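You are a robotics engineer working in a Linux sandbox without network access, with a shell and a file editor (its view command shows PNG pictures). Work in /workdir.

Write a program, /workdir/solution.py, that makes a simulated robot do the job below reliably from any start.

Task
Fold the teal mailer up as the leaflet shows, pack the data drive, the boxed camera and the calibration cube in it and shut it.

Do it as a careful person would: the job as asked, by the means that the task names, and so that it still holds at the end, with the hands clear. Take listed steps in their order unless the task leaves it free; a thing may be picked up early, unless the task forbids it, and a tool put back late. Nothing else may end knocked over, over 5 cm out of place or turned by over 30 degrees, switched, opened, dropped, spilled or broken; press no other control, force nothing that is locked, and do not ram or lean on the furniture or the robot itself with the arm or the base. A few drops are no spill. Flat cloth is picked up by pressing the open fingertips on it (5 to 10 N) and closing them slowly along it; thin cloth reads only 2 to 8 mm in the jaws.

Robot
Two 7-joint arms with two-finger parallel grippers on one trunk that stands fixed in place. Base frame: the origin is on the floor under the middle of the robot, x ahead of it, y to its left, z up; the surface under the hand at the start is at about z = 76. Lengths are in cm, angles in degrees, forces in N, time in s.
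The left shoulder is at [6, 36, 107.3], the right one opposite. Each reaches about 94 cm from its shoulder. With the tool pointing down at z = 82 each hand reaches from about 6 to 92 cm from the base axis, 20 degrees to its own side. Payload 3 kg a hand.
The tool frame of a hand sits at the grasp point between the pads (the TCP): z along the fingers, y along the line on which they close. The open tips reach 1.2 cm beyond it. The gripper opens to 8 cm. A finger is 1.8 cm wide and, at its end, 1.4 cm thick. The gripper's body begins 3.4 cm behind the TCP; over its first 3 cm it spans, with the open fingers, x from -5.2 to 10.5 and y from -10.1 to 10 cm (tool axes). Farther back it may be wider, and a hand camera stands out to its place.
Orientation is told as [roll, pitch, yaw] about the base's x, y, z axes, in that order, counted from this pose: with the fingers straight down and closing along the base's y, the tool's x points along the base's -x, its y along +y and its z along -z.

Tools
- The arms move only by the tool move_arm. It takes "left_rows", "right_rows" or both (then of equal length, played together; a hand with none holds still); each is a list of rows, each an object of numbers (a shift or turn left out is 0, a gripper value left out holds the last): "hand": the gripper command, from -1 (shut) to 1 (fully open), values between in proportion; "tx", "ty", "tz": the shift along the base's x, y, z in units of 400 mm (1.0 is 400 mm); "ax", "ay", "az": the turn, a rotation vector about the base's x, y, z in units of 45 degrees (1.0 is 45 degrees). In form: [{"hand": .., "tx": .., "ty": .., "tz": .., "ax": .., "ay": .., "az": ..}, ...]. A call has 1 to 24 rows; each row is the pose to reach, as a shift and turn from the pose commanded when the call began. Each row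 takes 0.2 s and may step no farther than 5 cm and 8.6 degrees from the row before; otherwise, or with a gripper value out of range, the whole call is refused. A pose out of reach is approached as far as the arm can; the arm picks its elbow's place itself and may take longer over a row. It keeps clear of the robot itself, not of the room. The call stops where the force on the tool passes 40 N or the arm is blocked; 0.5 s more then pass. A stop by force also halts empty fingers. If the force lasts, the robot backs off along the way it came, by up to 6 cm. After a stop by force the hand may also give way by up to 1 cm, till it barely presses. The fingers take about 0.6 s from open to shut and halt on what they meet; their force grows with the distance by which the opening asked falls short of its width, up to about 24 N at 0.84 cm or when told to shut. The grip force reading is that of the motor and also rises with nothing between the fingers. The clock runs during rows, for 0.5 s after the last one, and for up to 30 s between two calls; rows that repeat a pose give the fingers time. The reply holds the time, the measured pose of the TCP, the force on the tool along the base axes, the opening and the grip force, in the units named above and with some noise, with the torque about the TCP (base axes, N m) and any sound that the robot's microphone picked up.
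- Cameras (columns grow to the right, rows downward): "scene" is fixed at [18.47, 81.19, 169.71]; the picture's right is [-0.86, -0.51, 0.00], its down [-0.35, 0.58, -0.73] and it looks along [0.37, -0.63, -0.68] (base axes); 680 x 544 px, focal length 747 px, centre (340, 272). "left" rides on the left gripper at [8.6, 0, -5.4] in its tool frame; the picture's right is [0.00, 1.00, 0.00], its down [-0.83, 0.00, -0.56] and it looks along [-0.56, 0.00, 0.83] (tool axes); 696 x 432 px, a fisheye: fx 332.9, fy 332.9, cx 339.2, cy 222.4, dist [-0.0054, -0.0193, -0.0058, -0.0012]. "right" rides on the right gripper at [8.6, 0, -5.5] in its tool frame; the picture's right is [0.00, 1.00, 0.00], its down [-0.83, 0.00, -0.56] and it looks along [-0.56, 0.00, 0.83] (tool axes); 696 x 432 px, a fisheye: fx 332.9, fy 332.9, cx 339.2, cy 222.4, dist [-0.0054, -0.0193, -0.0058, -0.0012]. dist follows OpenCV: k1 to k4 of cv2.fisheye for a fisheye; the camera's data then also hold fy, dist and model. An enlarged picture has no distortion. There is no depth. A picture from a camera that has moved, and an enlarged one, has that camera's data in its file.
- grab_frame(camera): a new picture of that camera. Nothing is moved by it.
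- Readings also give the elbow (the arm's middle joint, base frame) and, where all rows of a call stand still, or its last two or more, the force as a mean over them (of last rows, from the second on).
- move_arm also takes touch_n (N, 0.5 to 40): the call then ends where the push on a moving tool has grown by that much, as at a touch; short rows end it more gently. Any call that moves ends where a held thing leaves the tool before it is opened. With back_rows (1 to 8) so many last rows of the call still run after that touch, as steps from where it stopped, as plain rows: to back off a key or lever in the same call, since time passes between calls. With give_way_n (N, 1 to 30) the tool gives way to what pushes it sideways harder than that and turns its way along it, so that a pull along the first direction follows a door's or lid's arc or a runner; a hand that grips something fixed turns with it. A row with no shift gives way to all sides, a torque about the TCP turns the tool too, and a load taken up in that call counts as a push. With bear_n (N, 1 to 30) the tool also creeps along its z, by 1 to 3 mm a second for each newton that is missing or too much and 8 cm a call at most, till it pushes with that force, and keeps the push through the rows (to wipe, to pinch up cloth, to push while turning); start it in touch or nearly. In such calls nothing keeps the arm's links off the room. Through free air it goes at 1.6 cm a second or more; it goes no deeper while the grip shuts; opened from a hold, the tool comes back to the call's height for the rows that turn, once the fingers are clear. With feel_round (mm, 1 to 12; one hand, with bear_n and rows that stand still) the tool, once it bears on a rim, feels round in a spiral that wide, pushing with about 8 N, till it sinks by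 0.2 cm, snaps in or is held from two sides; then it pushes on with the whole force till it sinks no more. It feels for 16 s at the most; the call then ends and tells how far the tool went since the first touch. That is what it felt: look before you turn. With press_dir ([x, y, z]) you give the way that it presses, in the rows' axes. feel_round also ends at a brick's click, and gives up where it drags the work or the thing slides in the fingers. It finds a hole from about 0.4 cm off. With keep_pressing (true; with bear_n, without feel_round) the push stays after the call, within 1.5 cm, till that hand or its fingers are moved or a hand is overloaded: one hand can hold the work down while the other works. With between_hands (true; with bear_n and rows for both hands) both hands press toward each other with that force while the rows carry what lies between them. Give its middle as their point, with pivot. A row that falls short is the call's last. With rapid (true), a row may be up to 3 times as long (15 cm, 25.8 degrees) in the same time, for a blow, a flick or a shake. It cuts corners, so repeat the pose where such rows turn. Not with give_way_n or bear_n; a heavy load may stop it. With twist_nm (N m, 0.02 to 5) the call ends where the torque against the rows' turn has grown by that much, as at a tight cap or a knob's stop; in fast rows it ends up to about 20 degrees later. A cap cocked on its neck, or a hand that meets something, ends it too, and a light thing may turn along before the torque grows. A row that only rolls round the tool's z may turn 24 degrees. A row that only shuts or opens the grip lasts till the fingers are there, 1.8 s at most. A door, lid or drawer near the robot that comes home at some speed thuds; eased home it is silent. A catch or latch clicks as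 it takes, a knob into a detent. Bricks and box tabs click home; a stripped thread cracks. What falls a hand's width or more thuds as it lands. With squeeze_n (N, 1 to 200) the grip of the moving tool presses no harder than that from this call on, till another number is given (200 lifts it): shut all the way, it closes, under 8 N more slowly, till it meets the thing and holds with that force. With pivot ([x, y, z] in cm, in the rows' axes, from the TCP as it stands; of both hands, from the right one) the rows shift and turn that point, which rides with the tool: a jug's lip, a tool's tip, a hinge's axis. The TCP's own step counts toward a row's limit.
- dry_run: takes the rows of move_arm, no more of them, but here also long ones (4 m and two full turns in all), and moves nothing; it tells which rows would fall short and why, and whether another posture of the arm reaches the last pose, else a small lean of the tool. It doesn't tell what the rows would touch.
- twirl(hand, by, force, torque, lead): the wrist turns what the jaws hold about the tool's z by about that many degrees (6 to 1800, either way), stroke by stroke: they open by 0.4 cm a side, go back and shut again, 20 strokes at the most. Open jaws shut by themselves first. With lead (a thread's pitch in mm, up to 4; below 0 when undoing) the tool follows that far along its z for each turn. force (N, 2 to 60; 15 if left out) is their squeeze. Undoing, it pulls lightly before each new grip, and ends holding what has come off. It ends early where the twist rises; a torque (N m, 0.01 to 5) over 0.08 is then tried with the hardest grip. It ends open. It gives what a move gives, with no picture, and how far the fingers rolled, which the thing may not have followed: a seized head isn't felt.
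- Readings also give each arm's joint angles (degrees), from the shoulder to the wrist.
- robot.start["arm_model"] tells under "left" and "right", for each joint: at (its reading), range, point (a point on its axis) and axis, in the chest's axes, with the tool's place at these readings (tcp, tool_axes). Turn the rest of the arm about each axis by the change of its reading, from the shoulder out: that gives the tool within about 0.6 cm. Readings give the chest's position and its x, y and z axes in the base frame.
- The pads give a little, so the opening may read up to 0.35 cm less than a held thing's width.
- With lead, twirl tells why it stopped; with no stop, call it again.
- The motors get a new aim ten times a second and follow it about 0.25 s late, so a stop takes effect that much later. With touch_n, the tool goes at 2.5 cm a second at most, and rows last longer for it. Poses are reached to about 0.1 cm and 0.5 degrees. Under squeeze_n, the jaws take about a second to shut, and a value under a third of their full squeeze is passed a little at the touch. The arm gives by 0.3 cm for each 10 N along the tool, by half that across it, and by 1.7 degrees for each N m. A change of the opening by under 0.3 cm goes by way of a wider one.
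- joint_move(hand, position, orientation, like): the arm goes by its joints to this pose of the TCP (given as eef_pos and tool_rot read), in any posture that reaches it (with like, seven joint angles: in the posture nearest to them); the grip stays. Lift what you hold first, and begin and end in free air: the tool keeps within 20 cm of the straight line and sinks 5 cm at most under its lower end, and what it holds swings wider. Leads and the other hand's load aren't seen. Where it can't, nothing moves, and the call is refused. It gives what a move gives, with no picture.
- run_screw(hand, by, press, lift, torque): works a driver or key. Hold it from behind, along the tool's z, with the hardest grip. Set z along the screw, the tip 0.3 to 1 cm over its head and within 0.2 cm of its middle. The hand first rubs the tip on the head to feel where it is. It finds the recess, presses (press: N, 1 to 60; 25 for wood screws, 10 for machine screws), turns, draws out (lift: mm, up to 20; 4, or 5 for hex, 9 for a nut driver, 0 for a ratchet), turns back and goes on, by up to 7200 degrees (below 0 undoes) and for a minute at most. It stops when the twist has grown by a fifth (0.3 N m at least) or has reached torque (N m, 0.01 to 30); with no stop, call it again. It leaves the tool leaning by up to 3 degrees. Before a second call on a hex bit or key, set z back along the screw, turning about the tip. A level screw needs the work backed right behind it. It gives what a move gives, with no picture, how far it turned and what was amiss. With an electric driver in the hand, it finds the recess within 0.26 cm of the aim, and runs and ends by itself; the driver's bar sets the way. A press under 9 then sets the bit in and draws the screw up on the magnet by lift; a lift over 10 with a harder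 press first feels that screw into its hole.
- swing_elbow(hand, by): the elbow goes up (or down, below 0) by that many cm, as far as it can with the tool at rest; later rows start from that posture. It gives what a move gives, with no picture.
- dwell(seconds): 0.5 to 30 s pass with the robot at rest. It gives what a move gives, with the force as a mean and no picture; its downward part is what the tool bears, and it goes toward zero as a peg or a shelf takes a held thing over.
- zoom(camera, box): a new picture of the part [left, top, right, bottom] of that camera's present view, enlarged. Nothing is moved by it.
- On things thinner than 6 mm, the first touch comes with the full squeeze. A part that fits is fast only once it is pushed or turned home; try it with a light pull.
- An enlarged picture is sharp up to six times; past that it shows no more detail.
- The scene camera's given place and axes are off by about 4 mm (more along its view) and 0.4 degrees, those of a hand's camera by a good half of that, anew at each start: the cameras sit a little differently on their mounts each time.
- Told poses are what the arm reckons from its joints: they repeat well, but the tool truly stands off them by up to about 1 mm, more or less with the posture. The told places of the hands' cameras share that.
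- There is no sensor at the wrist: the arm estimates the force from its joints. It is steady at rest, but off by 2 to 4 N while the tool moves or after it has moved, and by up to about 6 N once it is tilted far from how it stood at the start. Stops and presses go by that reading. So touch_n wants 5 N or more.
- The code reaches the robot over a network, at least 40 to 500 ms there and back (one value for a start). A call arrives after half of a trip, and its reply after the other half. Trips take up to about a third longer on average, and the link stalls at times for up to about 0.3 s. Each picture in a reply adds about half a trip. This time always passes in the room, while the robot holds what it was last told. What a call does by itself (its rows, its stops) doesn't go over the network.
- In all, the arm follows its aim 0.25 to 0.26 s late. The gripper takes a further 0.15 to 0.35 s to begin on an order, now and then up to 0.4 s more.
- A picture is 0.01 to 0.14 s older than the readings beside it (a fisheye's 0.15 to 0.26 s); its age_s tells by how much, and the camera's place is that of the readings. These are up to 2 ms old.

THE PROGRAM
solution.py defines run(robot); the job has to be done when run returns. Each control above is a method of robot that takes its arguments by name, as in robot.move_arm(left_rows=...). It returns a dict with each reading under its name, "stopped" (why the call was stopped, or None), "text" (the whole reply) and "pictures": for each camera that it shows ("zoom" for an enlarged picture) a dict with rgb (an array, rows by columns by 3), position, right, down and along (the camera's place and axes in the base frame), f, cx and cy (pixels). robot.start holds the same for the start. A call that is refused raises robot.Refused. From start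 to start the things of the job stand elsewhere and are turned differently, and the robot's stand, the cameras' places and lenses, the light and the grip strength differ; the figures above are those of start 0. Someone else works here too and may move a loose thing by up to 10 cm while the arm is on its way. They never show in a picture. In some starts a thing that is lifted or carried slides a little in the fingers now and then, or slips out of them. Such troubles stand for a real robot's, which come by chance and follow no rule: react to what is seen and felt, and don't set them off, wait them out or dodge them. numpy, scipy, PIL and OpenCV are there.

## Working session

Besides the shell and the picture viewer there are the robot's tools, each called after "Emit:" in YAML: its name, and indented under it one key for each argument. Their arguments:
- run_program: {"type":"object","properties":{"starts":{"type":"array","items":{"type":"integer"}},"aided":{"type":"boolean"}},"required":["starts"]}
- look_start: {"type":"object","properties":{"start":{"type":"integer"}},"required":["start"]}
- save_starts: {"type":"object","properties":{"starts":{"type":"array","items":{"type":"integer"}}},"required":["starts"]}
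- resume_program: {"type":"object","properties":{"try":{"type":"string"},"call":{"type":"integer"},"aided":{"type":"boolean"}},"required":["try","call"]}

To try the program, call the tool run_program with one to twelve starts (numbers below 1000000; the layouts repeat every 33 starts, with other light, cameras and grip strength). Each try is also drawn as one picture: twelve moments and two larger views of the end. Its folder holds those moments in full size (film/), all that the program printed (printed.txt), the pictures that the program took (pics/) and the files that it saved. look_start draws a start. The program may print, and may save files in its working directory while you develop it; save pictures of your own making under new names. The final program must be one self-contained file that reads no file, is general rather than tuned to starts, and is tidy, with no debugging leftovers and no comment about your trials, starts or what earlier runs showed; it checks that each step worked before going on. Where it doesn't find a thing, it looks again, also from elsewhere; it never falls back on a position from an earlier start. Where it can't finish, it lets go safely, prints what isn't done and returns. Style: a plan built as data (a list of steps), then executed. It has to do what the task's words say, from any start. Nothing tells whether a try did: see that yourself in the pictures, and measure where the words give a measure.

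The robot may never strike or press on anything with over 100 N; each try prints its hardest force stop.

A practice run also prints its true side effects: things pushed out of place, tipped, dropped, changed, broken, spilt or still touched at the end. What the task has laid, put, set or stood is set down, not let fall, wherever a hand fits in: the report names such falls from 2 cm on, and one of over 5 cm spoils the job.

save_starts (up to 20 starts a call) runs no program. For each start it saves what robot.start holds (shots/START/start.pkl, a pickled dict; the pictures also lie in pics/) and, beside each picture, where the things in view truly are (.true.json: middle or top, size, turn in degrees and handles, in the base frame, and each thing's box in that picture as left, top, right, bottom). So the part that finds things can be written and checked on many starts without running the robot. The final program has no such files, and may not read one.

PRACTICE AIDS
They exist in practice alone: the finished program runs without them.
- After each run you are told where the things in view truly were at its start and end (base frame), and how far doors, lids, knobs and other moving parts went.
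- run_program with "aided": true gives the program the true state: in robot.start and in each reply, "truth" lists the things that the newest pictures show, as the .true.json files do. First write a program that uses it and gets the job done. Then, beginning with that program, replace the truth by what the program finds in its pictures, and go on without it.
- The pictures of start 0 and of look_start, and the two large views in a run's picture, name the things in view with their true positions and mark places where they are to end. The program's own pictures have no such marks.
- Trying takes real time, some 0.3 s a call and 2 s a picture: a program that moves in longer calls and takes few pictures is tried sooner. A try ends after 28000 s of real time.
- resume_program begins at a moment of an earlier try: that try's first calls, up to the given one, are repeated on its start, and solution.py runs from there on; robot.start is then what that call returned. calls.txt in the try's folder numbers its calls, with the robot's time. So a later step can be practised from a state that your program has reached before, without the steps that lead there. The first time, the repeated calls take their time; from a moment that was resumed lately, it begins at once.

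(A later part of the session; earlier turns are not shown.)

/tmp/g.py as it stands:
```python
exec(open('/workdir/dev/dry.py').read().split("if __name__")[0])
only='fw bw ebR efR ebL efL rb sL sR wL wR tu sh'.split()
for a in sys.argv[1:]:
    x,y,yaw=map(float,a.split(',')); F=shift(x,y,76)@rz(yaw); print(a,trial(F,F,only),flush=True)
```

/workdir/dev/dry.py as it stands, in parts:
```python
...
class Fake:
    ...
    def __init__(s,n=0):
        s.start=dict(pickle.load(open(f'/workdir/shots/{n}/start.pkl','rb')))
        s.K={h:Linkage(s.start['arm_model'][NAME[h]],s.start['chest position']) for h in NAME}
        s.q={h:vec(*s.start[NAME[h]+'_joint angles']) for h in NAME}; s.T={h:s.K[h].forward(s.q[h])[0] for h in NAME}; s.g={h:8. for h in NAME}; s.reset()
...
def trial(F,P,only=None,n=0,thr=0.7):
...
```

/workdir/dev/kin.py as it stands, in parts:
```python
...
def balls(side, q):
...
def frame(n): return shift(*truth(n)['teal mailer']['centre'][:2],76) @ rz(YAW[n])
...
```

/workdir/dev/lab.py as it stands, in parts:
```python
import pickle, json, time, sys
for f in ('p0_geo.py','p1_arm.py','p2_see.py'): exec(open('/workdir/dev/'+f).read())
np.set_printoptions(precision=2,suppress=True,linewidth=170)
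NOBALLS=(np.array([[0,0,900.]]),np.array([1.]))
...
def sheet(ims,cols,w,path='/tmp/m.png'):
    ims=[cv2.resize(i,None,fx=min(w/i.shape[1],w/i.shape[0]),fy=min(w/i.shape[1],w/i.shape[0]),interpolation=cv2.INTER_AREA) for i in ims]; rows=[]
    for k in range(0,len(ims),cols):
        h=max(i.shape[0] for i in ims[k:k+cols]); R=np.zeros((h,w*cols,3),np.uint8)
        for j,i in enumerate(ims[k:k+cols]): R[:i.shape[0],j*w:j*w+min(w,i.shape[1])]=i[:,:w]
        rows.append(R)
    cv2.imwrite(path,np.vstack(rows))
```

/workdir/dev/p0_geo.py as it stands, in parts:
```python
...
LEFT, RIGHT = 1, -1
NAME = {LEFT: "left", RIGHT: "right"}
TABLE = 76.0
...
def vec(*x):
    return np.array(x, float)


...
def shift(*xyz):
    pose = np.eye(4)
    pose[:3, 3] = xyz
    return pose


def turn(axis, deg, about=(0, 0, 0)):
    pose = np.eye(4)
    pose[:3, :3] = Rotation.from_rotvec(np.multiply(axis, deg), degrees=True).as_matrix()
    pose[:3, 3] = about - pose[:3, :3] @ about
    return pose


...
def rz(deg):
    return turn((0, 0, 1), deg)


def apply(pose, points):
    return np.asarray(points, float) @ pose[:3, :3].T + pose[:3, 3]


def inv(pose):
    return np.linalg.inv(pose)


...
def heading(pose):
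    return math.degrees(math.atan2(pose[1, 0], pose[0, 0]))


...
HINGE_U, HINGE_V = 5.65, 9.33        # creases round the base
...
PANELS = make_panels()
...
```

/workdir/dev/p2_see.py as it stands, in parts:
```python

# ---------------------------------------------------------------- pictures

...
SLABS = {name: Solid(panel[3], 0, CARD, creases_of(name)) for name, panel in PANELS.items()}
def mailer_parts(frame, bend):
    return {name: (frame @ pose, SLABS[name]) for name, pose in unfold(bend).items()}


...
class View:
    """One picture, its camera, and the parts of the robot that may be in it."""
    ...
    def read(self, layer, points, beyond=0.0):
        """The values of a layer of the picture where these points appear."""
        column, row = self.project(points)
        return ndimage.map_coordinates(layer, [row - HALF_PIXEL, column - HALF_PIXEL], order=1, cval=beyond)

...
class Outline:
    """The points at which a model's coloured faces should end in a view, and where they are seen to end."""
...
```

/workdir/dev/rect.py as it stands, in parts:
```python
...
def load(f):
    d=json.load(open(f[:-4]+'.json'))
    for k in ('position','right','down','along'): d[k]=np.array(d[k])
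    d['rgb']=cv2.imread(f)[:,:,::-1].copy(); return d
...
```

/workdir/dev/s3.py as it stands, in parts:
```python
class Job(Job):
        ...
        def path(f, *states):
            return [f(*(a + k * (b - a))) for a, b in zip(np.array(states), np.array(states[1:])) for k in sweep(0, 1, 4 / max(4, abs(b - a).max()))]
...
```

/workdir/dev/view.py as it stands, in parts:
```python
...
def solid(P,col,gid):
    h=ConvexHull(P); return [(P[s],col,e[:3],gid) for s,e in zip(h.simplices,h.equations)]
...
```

```bash
cd /workdir/dev; export OMP_NUM_THREADS=1 OPENBLAS_NUM_THREADS=1
python /tmp/g.py 42,12,-8 42,12,-15 42,18,-8 45,12,-6 45,18,-6 45,24,-8 48,20,0 > /tmp/a.txt & python /tmp/g.py 42,5,-8 45,5,-8 57,5,0 58,10,0 57,15,0 60,16,-6 61,14,-5 > /tmp/b.txt; wait; cat /tmp/a.txt /tmp/b.txt
cat > /tmp/g3.py <<'E'
exec(open('/workdir/dev/dry.py').read().split("if __name__")[0])
sys.path.insert(0,'/workdir/dev')
from kin import frame
old=Fake.move_arm
def mv(s,**k):
    r=old(s,**k); print('L',s.q[1].round(),'R',s.q[-1].round(),s.w[1],s.w[-1]); return r
Fake.move_arm=mv
F=shift(42,12,76); print(trial(F,F,['ebL']))
F=frame(6); print(trial(F,shift(45,12,76),['tip'],6))
E
python /tmp/g3.py
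```

```text
42,12,-8  ebRr:miss1.0,lim1.0 efRr:lim0.8 ebLl:lim1.0
42,12,-15  ebRr:lim1.0 efRr:lim1.0 sRr:lim0.8
42,18,-8  ebRr:lim1.0 efRr:lim1.0 ebLl:lim1.0
45,12,-6  efRr:lim0.7
45,18,-6  ebRr:lim1.0
45,24,-8  efRr:lim0.9
48,20,0  ebRr:miss4.9,trunk0.8
42,5,-8  ebRr:lim1.0 efRr:miss1.6,lim1.0 sLr:lim0.8 sRr:q60.7
45,5,-8  ebRr:lim0.8 efRr:lim0.9
57,5,0 
58,10,0 
57,15,0 
60,16,-6  bwl:,sp0.9 shr:miss1.3,sp-0.3
61,14,-5  bwl:miss1.9,sp-0.5 shr:,sp0.1
L [ 19. -28.  -4. 137.   6.  69. -77.] R [ 30.  -8.  11. 119.   8.  64. -53.] [0. 0. 0. 0. 0. 0.] [0.  0.  0.  0.  0.1 0. ]
L [ 19. -28.  -4. 137.   6.  69. -77.] R [-57.  39.  87. 145. -53.  41. -18.] [0. 0. 0. 0. 0. 0.] [0. 0. 0. 0. 0. 0.]
L [ 19. -28.  -4. 137.   6.  69. -77.] R [-57.  39.  87. 145. -53.  41. -18.] [0. 0. 0. 0. 0. 0.] [0. 0. 0. 0. 0. 0.]
L [ 19. -28.  -4. 137.   6.  69. -77.] R [-29.  43.  55. 139. -70.  28.  -6.] [0. 0. 0. 0. 0. 0.] [0. 0. 0. 0. 0. 0.]
L [ 19. -28.  -4. 137.   6.  69. -77.] R [-27.  44.  54. 138. -72.  28.  -5.] [0. 0. 0. 0. 0. 0.] [0. 0. 0. 0. 0. 0.]
L [ 19. -28.  -4. 137.   6.  69. -77.] R [-27.  44.  54. 138. -72.  28.  -5.] [0. 0. 0. 0. 0. 0.] [0. 0. 0. 0. 0. 0.]
L [-87.  63.  82. 144. -61.  54. -63.] R [-27.  44.  54. 138. -72.  28.  -5.] [0.  0.1 0.  0.  0.  0. ] [0. 0. 0. 0. 0. 0.]
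L [ -58.   61.   72.  146. -111.   56.   97.] R [-27.  44.  54. 138. -72.  28.  -5.] [0.  0.1 0.  0.  0.  0. ] [0. 0. 0. 0. 0. 0.]
L [ -51.   63.   72.  142. -112.   58.   99.] R [-27.  44.  54. 138. -72.  28.  -5.] [0.  0.1 0.  0.  0.  0. ] [0. 0. 0. 0. 0. 0.]
L [-117.   94.  120.  157.  -56.   98.  -47.] R [-27.  44.  54. 138. -72.  28.  -5.] [0.  0.7 0.  0.  0.  0. ] [0. 0. 0. 0. 0. 0.]
L [-83.  69. 124. 133. -47.  91. -30.] R [-27.  44.  54. 138. -72.  28.  -5.] [0.  0.7 0.  0.  0.  0. ] [0. 0. 0. 0. 0. 0.]
 ebLl:lim0.7
L [ 27. -29. -12. 138.   2.  68. -69.] R [ 24.  -4.  16. 114.   8.  65. -58.] [0. 0. 0. 0. 0. 0.] [0.  0.  0.  0.  0.1 0. ]
L [  6. -63. -25. 174. -13.  64. -85.] R [ 24.  -4.  16. 114.   8.  65. -58.] [11.4  1.   0.   0.   0.   0. ] [0. 0. 0. 0. 0. 0.]
L [  6. -63. -25. 174. -13.  64. -85.] R [ 22.  30.  16. 107.  16.  34. -72.] [11.4  1.   0.   0.   0.   0. ] [0.  0.  0.  0.  0.1 0. ]
L [  6. -63. -25. 174. -13.  64. -85.] R [ 22.  30.  16. 107.  16.  34. -72.] [11.4  1.   0.   0.   0.   0. ] [0.  0.  0.  0.  0.1 0. ]
L [  6. -63. -25. 174. -13.  64. -85.] R [ 25.  45.  16. 102.  15.  24. -73.] [11.4  1.   0.   0.   0.   0. ] [0.  0.  0.  0.  0.1 0. ]
L [  6. -63. -25. 174. -13.  64. -85.] R [ 25.  46.  16. 102.  15.  24. -73.] [11.4  1.   0.   0.   0.   0. ] [0.  0.  0.1 0.  0.1 0. ]
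L [  6. -63. -25. 174. -13.  64. -85.] R [ 25.  46.  16. 102.  15.  24. -73.] [11.4  1.   0.   0.   0.   0. ] [0.  0.  0.1 0.  0.1 0. ]
L [-76.  77.  78. 162. -97.  59.   0.] R [ 25.  46.  16. 102.  15.  24. -73.] [11.4  1.   0.   0.   0.   0. ] [0.  0.  0.1 0.  0.1 0. ]
L [ -72.   77.   65.  162. -112.   55.    6.] R [ 25.  46.  16. 102.  15.  24. -73.] [11.4  1.   0.   0.   0.   0. ] [0.  0.  0.1 0.  0.1 0. ]
L [-78.  78.  95. 155. -78.  66.  -9.] R [ 25.  46.  16. 102.  15.  24. -73.] [11.4  1.   0.   0.   0.   0. ] [0.  0.  0.1 0.  0.1 0. ]
L [-79.  78.  97. 157. -77.  67.  -8.] R [ 25.  46.  16. 102.  15.  24. -73.] [11.4  1.   0.   0.   0.   0. ] [0.  0.  0.1 0.  0.1 0. ]
L [ -69.   70.   71.  163. -133.   56.   19.] R [ 25.  46.  16. 102.  15.  24. -73.] [11.4  1.   0.   0.   0.   0. ] [0.  0.  0.1 0.  0.1 0. ]
L [ -76.   69.   92.  154. -104.   55.   -0.] R [ 25.  46.  16. 102.  15.  24. -73.] [11.4  1.   0.   0.   0.   0. ] [0.  0.  0.1 0.  0.1 0. ]
L [ -77.   69.   91.  159. -108.   55.    4.] R [ 25.  46.  16. 102.  15.  24. -73.] [11.4  1.   0.   0.   0.   0. ] [0.  0.  0.1 0.  0.1 0. ]
L [ -77.   69.   91.  159. -108.   55.    4.] R [ 25.  46.  16. 102.  15.  24. -73.] [11.4  1.   0.   0.   0.   0. ] [0.  0.  0.1 0.  0.1 0. ]
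L [ -77.   70.   89.  160. -102.   55.    2.] R [ 25.  46.  16. 102.  15.  24. -73.] [11.4  1.   0.   0.   0.   0. ] [0.  0.  0.1 0.  0.1 0. ]
L [ -77.   70.   89.  160. -102.   55.    2.] R [ 25.  44.  16. 103.  15.  25. -73.] [11.4  1.   0.   0.   0.   0. ] [0.  0.  0.1 0.1 0.1 0. ]
L [ -77.   70.   89.  160. -102.   55.    2.] R [ 25.  42.  16. 103.  15.  26. -72.] [11.4  1.   0.   0.   0.   0. ] [0.  0.  0.1 0.1 0.1 0. ]
L [ -77.   70.   89.  160. -102.   55.    2.] R [  8. -16.  19. 149.  21.  44. -83.] [11.4  1.   0.   0.   0.   0. ] [0.  0.  0.1 0.1 0.1 0. ]
L [-70.  74.  74. 154. -97.  53.  -2.] R [  8. -16.  19. 149.  21.  44. -83.] [11.4  1.   0.   0.   0.   0. ] [0.  0.  0.1 0.1 0.1 0. ]
L [-70.  74.  74. 155. -97.  54.  -2.] R [  8. -16.  19. 149.  21.  44. -83.] [11.4  1.   0.   0.   0.   0. ] [0.  0.  0.1 0.1 0.1 0. ]
L [-69.  74.  74. 152. -93.  54. -10.] R [  8. -18.  20. 150.  22.  44. -79.] [11.4  1.   0.   0.   0.   0. ] [0.  0.  0.1 0.1 0.1 0. ]
L [-69.  74.  74. 151. -94.  54. -10.] R [  8. -18.  20. 150.  22.  44. -79.] [11.4  1.   0.   0.   0.   0. ] [0.  0.  0.1 0.1 0.1 0. ]
L [-69.  74.  74. 151. -94.  54. -10.] R [  8. -18.  20. 150.  22.  44. -79.] [11.4  1.   0.   0.   0.   0. ] [0.  0.  0.1 0.1 0.1 0. ]
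L [-70.  74.  77. 153. -91.  55. -10.] R [  8. -18.  20. 150.  22.  44. -79.] [11.4  1.   0.   0.   0.   0. ] [0.  0.  0.1 0.1 0.1 0. ]
L [-75.  73.  89. 154. -80.  59. -13.] R [  8. -18.  20. 150.  22.  44. -79.] [11.4  1.   0.   0.   0.   0. ] [0.  0.  0.1 0.1 0.1 0. ]
L [-119.   82.  112.  157.  -59.   85.  -51.] R [  8. -18.  20. 150.  22.  44. -79.] [11.4  1.   0.   0.   0.   0. ] [0.  0.  0.1 0.1 0.1 0. ]
L [-84.  61. 121. 130. -44.  86. -36.] R [  9.  -4.  29. 114.   9.  65. -55.] [11.4  1.   0.   0.   0.   0. ] [0.  0.  0.1 0.1 0.1 0. ]
 tipl:miss11.4,lim1.0
```

```bash
cd /workdir/dev; cat > p3_eyes.py <<'E'


CREASES = [name for name in PANELS if name != "base"]
Item = namedtuple("Item", "name size depth behind route")
DRIVE = Item("data drive", (8.0, 4.5, 1.8), 1.0, 0.6, [(0.5, -2.9, 1.85)])
CAMERA = Item("boxed camera", (10.0, 3.6, 2.6), 1.1, 0.8, [(0, 2.4, 2.4), (0, -0.8, 2.4), (0, 3.4, 2.4), (0.4, 3.4, 1.9)])
CUBE = Item("calibration cube", (2.8, 2.8, 2.8), 0.9, 0.0, [(-1, -0.5, 3.15)])


def lying(x, y, yaw, z=TABLE):
    return shift(x, y, z) @ rz(yaw)


def carried_by(name):
    """The panel and all panels that hang on it."""
    return [name] + [panel for child in CREASES if PANELS[child][0] == name for panel in carried_by(child)]


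def spread(points, places):
    """The points, in base axes, at each of the places (x, y, yaw) on the table."""
    turned = (points[:, 0] + 1j * points[:, 1]) * np.exp(1j * np.radians(places[:, 2:]))
    return np.stack([turned.real + places[:, :1], turned.imag + places[:, 1:2],
                     np.broadcast_to(points[:, 2] + TABLE, turned.shape)], -1)


def grid(middle, steps, counts):
    axes = [m + step * np.arange(-count, count + 1) for m, step, count in zip(middle, steps, counts)]
    return np.stack(np.meshgrid(*axes, indexing="ij"), -1).reshape(-1, len(axes))


class Eyes:
    """Finds things by fitting their models to the pictures."""

    def __init__(self, robot, arms):
        self.robot, self.arms = robot, arms
        self.mounts = {side: np.zeros(6) for side in NAME}

    @staticmethod
    def mounted(view, mount):
        return view.told @ shift(*mount[:3]) @ turn(mount[3:], 1)

    def grab(self, side=None):
        """A new view from a hand's camera, or from the fixed one."""
        camera = NAME.get(side, "scene")
        view = View(self.robot.grab_frame(camera=camera)["pictures"][camera], self.arms.balls(), side)
        if side:
            view.pose = self.mounted(view, self.mounts[side])
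        return view

    @staticmethod
    def outlines(views, parts, names, reach):
        return [Outline(view, parts, names, view.signal, view.teal, reach) for view in views]

    def support(self, views, frame, bend, names=PANELS):
        """The share of the model's outline that lies on edges in the pictures."""
        found = np.concatenate([o.support() for o in self.outlines(views, mailer_parts(frame, bend), names, 3)])
        return found.sum() / (len(found) + 10)

    @staticmethod
    def search(views, bend, middle, counts):
        """The place, round about the given one, at which the mailer covers the most teal."""
        points = np.vstack([apply(pose, solid.inside) for pose, solid in mailer_parts(np.eye(4), bend).values()])
        for steps in ((3, 3, 10), (1, 1, 3), (0.4, 0.4, 1)):
            places, counts = grid(middle, steps, counts), (3, 3, 4)
            spots = spread(points, places)
            middle = places[sum(view.read(view.teal - view.wood, spots).sum(1) for view in views).argmax()]
        return lying(*middle)

    def fit(self, views, frame, bend, creases, names=PANELS, reaches=(8, 4, 2.5)):
        """Refines the mailer's place and these creases till the outline of the named panels lies on the edges."""
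        def state(x):
            return frame @ lying(*x[:3], 0), {**bend, **{name: bend[name] + d for name, d in zip(creases, x[3:])}}

        def misses(x):
            parts = mailer_parts(*state(x))
            return np.concatenate([o.misses(parts, o.view.pose) for o in outlines] + [x[:3], x[3:] / 6])

        x = np.zeros(3 + len(creases))
        for reach in reaches:
            outlines = self.outlines(views, mailer_parts(*state(x)), names, reach)
            x = optimize.least_squares(misses, x, loss="cauchy", f_scale=reach / 4, max_nfev=8).x
        return state(x)

    def calibrate(self, views, frame):
        """Finds how the hands' cameras really sit, from views of the flat blank; tells where that lies."""
        def poses(x):
            return [self.mounted(view, x[3:9] if view.side == LEFT else x[9:]) for view in views]

        def misses(x):
            parts = mailer_parts(frame @ lying(*x[:3], 0), {})
            return np.concatenate([o.misses(parts, pose) for o, pose in zip(outlines, poses(x))] + [x[3:] * 4])

        x = np.zeros(15)
        for reach in (10, 5, 3, 2.5):
            for view, pose in zip(views, poses(x)):
                view.pose = pose
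            outlines = self.outlines(views, mailer_parts(frame @ lying(*x[:3], 0), {}), PANELS, reach)
            x = optimize.least_squares(misses, x, loss="cauchy", f_scale=reach / 4, max_nfev=10).x
        self.mounts = {LEFT: x[3:9], RIGHT: x[9:]}
        return frame @ lying(*x[:3], 0)


class TableMap:
    """Where the table is and where it is bare, the mailer's own place counting as bare."""

    CELL, CORNER, SHAPE = 0.5, vec(15, -70), (210, 290)

    def __init__(self, views, frame):
        cells = np.dstack([np.indices(self.SHAPE).transpose(1, 2, 0) * self.CELL + self.CORNER,
                           np.full(self.SHAPE, TABLE)])
        wood = np.any([view.read(view.wood, cells) > 0.5 for view in views], 0)
        blank = np.zeros(self.SHAPE, np.uint8)
        for _, _, _, outline in PANELS.values():
            corners = (apply(frame, [(*corner, 0) for corner in outline])[:, :2] - self.CORNER) / self.CELL
            cv2.fillPoly(blank, [corners[:, ::-1].round().astype(np.int32)], 1)
        blank = ndimage.binary_dilation(blank)
        labels, _ = ndimage.label(ndimage.binary_opening(ndimage.binary_closing(wood | blank), iterations=2))
        bare = labels == np.bincount(labels[blank & (labels > 0)]).argmax()
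        table = np.zeros(self.SHAPE, np.uint8)
        top = ndimage.binary_opening(bare & wood & ~ndimage.binary_dilation(blank), iterations=2)
        cv2.fillPoly(table, [cv2.convexHull(np.argwhere(top)[:, ::-1].astype(np.int32))], 1)
        self.inward = ndimage.distance_transform_edt(table) * self.CELL
        self.room = ndimage.distance_transform_edt(bare | (self.inward < 1.6)) * self.CELL

    def read(self, layer, points):
        return ndimage.map_coordinates(layer, np.moveaxis((points[..., :2] - self.CORNER) / self.CELL, -1, 0), order=1)

    def best_place(self, frame, keep_clear, stands_on):
        """The handiest place that the mailer can be slid to; keep_clear has rows of u, v and the room needed."""
        now = vec(*frame[:2, 3], heading(frame))
        places = np.vstack([now, grid((53, 16, 0), (1, 1, 4), (14, 18, 5))])
        points, needed = keep_clear * (1, 1, 0), keep_clear[:, 2]
        cost = (((places - (53, 9, 0)) / (5, 8, 6)) ** 2).sum(1)
        cost += 4 * np.maximum(0, 0.8 - self.read(self.inward, spread(stands_on, places)).min(1)) ** 2 * 10
        cost += 10 * np.maximum(0, needed - self.read(self.room, spread(points, places))).max(1) ** 2
        on_way = np.minimum(np.minimum(needed, 1), self.read(self.room, spread(points, now[None])))
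        pinch = vec(-HINGE_U, 0, 0)[None]
        for k in (0.2, 0.4, 0.6, 0.8):
            between = now + k * (places - now)
            between[:, :2] += (k * spread(pinch, places) + (1 - k) * spread(pinch, now[None])
                               - spread(pinch, between))[:, 0, :2]
            cost += 10 * np.maximum(0, on_way - self.read(self.room, spread(points, between))).max(1) ** 2
        cost[0] -= 1
        return lying(*places[cost.argmin()])


def footprint(panels, *more):
    return np.array([(*point[:2], 1.8) for name in panels for point in SLABS[name].points[::6]] + list(more))


WING_ROOM = [(6.4, s * 13.0, 8.0) for s in NAME]
BLANK_ROOM = footprint([name for name in PANELS if name not in carried_by("lid")], (26, -6, 1), (26, 6, 1), *WING_ROOM)
BLANK_FOOT = np.array([(u, v, 0) for u in (-5.8, 5.8) for v in (-20, 20)])
BOX_ROOM = np.array([(u, v, 8.0) for u in (-3, 0, 5.7) for v in (-9.5, 9.5)] + WING_ROOM)
BOX_FOOT = np.array([(u, v, 0) for u in (-5.0, 5.8) for v in (-9.5, 9.5)])
E
python - <<'E'
s=open('/workdir/dev/lab.py').read()
s=s.replace("'p2_see.py')","'p2_see.py','p3_eyes.py')")
open('/workdir/dev/lab.py','w').write(s)
E
cat > /tmp/t.py <<'E'
exec(open('/workdir/dev/lab.py').read())
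sys.path.insert(0,'/workdir/dev')
from kin import frame
ims=[]
for n in range(20):
    S=pickle.load(open(f'/workdir/shots/{n}/start.pkl','rb')); V=[View(S['pictures'][c],NOBALLS) for c in ('left','right','scene')]; t=time.time()
    E=Eyes(None,None); F=E.search(V,{},(57,14,0),(9,11,17)); t1=time.time()-t; d=inv(frame(n))@F
    F,_=E.fit(V,F,{},[]); e=inv(frame(n))@F
    M=TableMap(V,F); P=M.best_place(F,BLANK_ROOM,BLANK_FOOT); Q=M.best_place(P,BOX_ROOM,BOX_FOOT)
    print(n,d[:2,3],round(heading(d),1),e[:2,3],round(heading(e),1),round(E.support(V,F,{}),2),'t',round(t1,1),round(time.time()-t,1),F[:2,3].round(),round(heading(F)),'->',P[:2,3].round(),round(heading(P)),'->',Q[:2,3].round(),round(heading(Q)))
    im=np.dstack([np.where(M.inward>0,200,60)]*3).astype(np.uint8); im[M.room==0]=(0,0,160)
    for G,c,names in ((F,(150,150,0),PANELS),(P,(0,120,0),PANELS),(Q,(255,0,0),['base'])):
        for k in names: cv2.polylines(im,[((apply(G,[(*p,0) for p in PANELS[k][3]])[:,:2]-M.CORNER)*2)[:,::-1].round().astype(np.int32)],True,c)
    im=im[::-1,::-1].copy(); cv2.putText(im,str(n),(4,20),0,.7,(0,255,255),2); ims.append(im)
sheet(ims,5,390)
E
OMP_NUM_THREADS=1 python /tmp/t.py
```

```text
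0 [ 0.25 -0.14] 0.4 [-0.22  0.15] 0.1 0.6 t 1.0 1.9 [55.  1.] -15 -> [53.  9.] 0 -> [53.  9.] 0
1 [-0.19  0.12] -0.3 [-0.4   0.37] -0.5 0.53 t 0.8 1.8 [46. 28.] -31 -> [53. 25.] 0 -> [55. 22.] 0
2 [-0.1   0.01] 0.1 [-0.22 -0.1 ] -0.2 0.78 t 0.8 1.8 [60. 10.] 5 -> [53. 10.] 0 -> [53. 10.] 0
3 [-0.04  0.09] 0.3 [-0.02 -0.1 ] -0.2 0.63 t 0.8 1.7 [59. 30.] -23 -> [52. 17.] 0 -> [52. 17.] 0
4 [-0.1  0.1] -0.0 [-0.1   0.13] 0.1 0.5 t 1.0 1.9 [56. 30.] 1 -> [53. 24.] 0 -> [56. 19.] 0
5 [-0.36  0.02] 0.2 [-0.2   0.08] -0.4 0.62 t 0.9 1.8 [55. 12.] -31 -> [53.  9.] 0 -> [53.  9.] 0
6 [0.05 0.6 ] -0.6 [-0.06  0.45] -0.5 0.56 t 0.9 1.8 [43. 13.] 4 -> [53.  9.] 0 -> [53.  9.] 0
7 [-0.17  0.14] -0.1 [-0.61 -0.3 ] 0.4 0.44 t 1.0 2.0 [61. 13.] -24 -> [53.  9.] 0 -> [53.  9.] 0
8 [0.16 0.42] 0.1 [-0.1   0.05] 0.4 0.47 t 1.0 2.0 [54. 16.] -5 -> [53.  9.] 0 -> [53.  9.] 0
9 [-0.58  0.25] -0.7 [-0.25  0.22] -0.0 0.59 t 0.9 1.9 [63. 15.] 5 -> [61. 21.] 4 -> [61.  5.] 4
10 [0.38 0.15] 0.3 [0.2  0.13] -0.2 0.6 t 0.8 1.7 [57. 10.] -7 -> [53.  9.] 0 -> [53.  9.] 0
11 [-0.08  0.31] -0.9 [0.03 0.02] -0.3 0.89 t 0.8 1.8 [58. 20.] 4 -> [56. 13.] 0 -> [56. 13.] 0
12 [-0.09  0.21] 0.9 [-0.3  0.3] 0.2 0.63 t 0.7 1.7 [66. 30.] 4 -> [56. 25.] 0 -> [56. 25.] 0
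13 [-0.31 -0.05] -0.5 [-0.26 -0.41] -0.0 0.63 t 0.9 1.8 [59. 14.] 9 -> [56.  9.] 0 -> [56.  9.] 0
14 [ 0.31 -0.39] 0.3 [ 0.02 -0.23] 0.4 0.54 t 0.9 1.8 [59. 15.] -38 -> [53. 14.] 0 -> [53. 14.] 0
15 [0.11 0.4 ] 0.7 [0.21 0.22] -0.1 0.49 t 0.8 1.7 [49. 12.] 1 -> [49. 12.] 1 -> [49. 12.] 1
16 [0. 0.] 0.6 [-0.03  0.04] -0.1 0.57 t 0.7 1.7 [60.  7.] -8 -> [53.  9.] 0 -> [53.  9.] 0
17 [-0.38 -0.19] -0.1 [-0.03 -0.12] -0.1 0.61 t 0.8 1.7 [59.  5.] 18 -> [53.  9.] 0 -> [53.  9.] 0
18 [ 0.3 -0. ] -0.3 [0.15 0.14] -0.1 0.56 t 0.7 1.7 [56. 12.] 0 -> [56. 12.] 0 -> [56. 12.] 0
19 [-0.14  0.04] -0.5 [-0.22  0.01] -0.2 0.84 t 0.8 1.7 [51.  9.] -31 -> [53.  8.] 0 -> [53.  8.] 0
```

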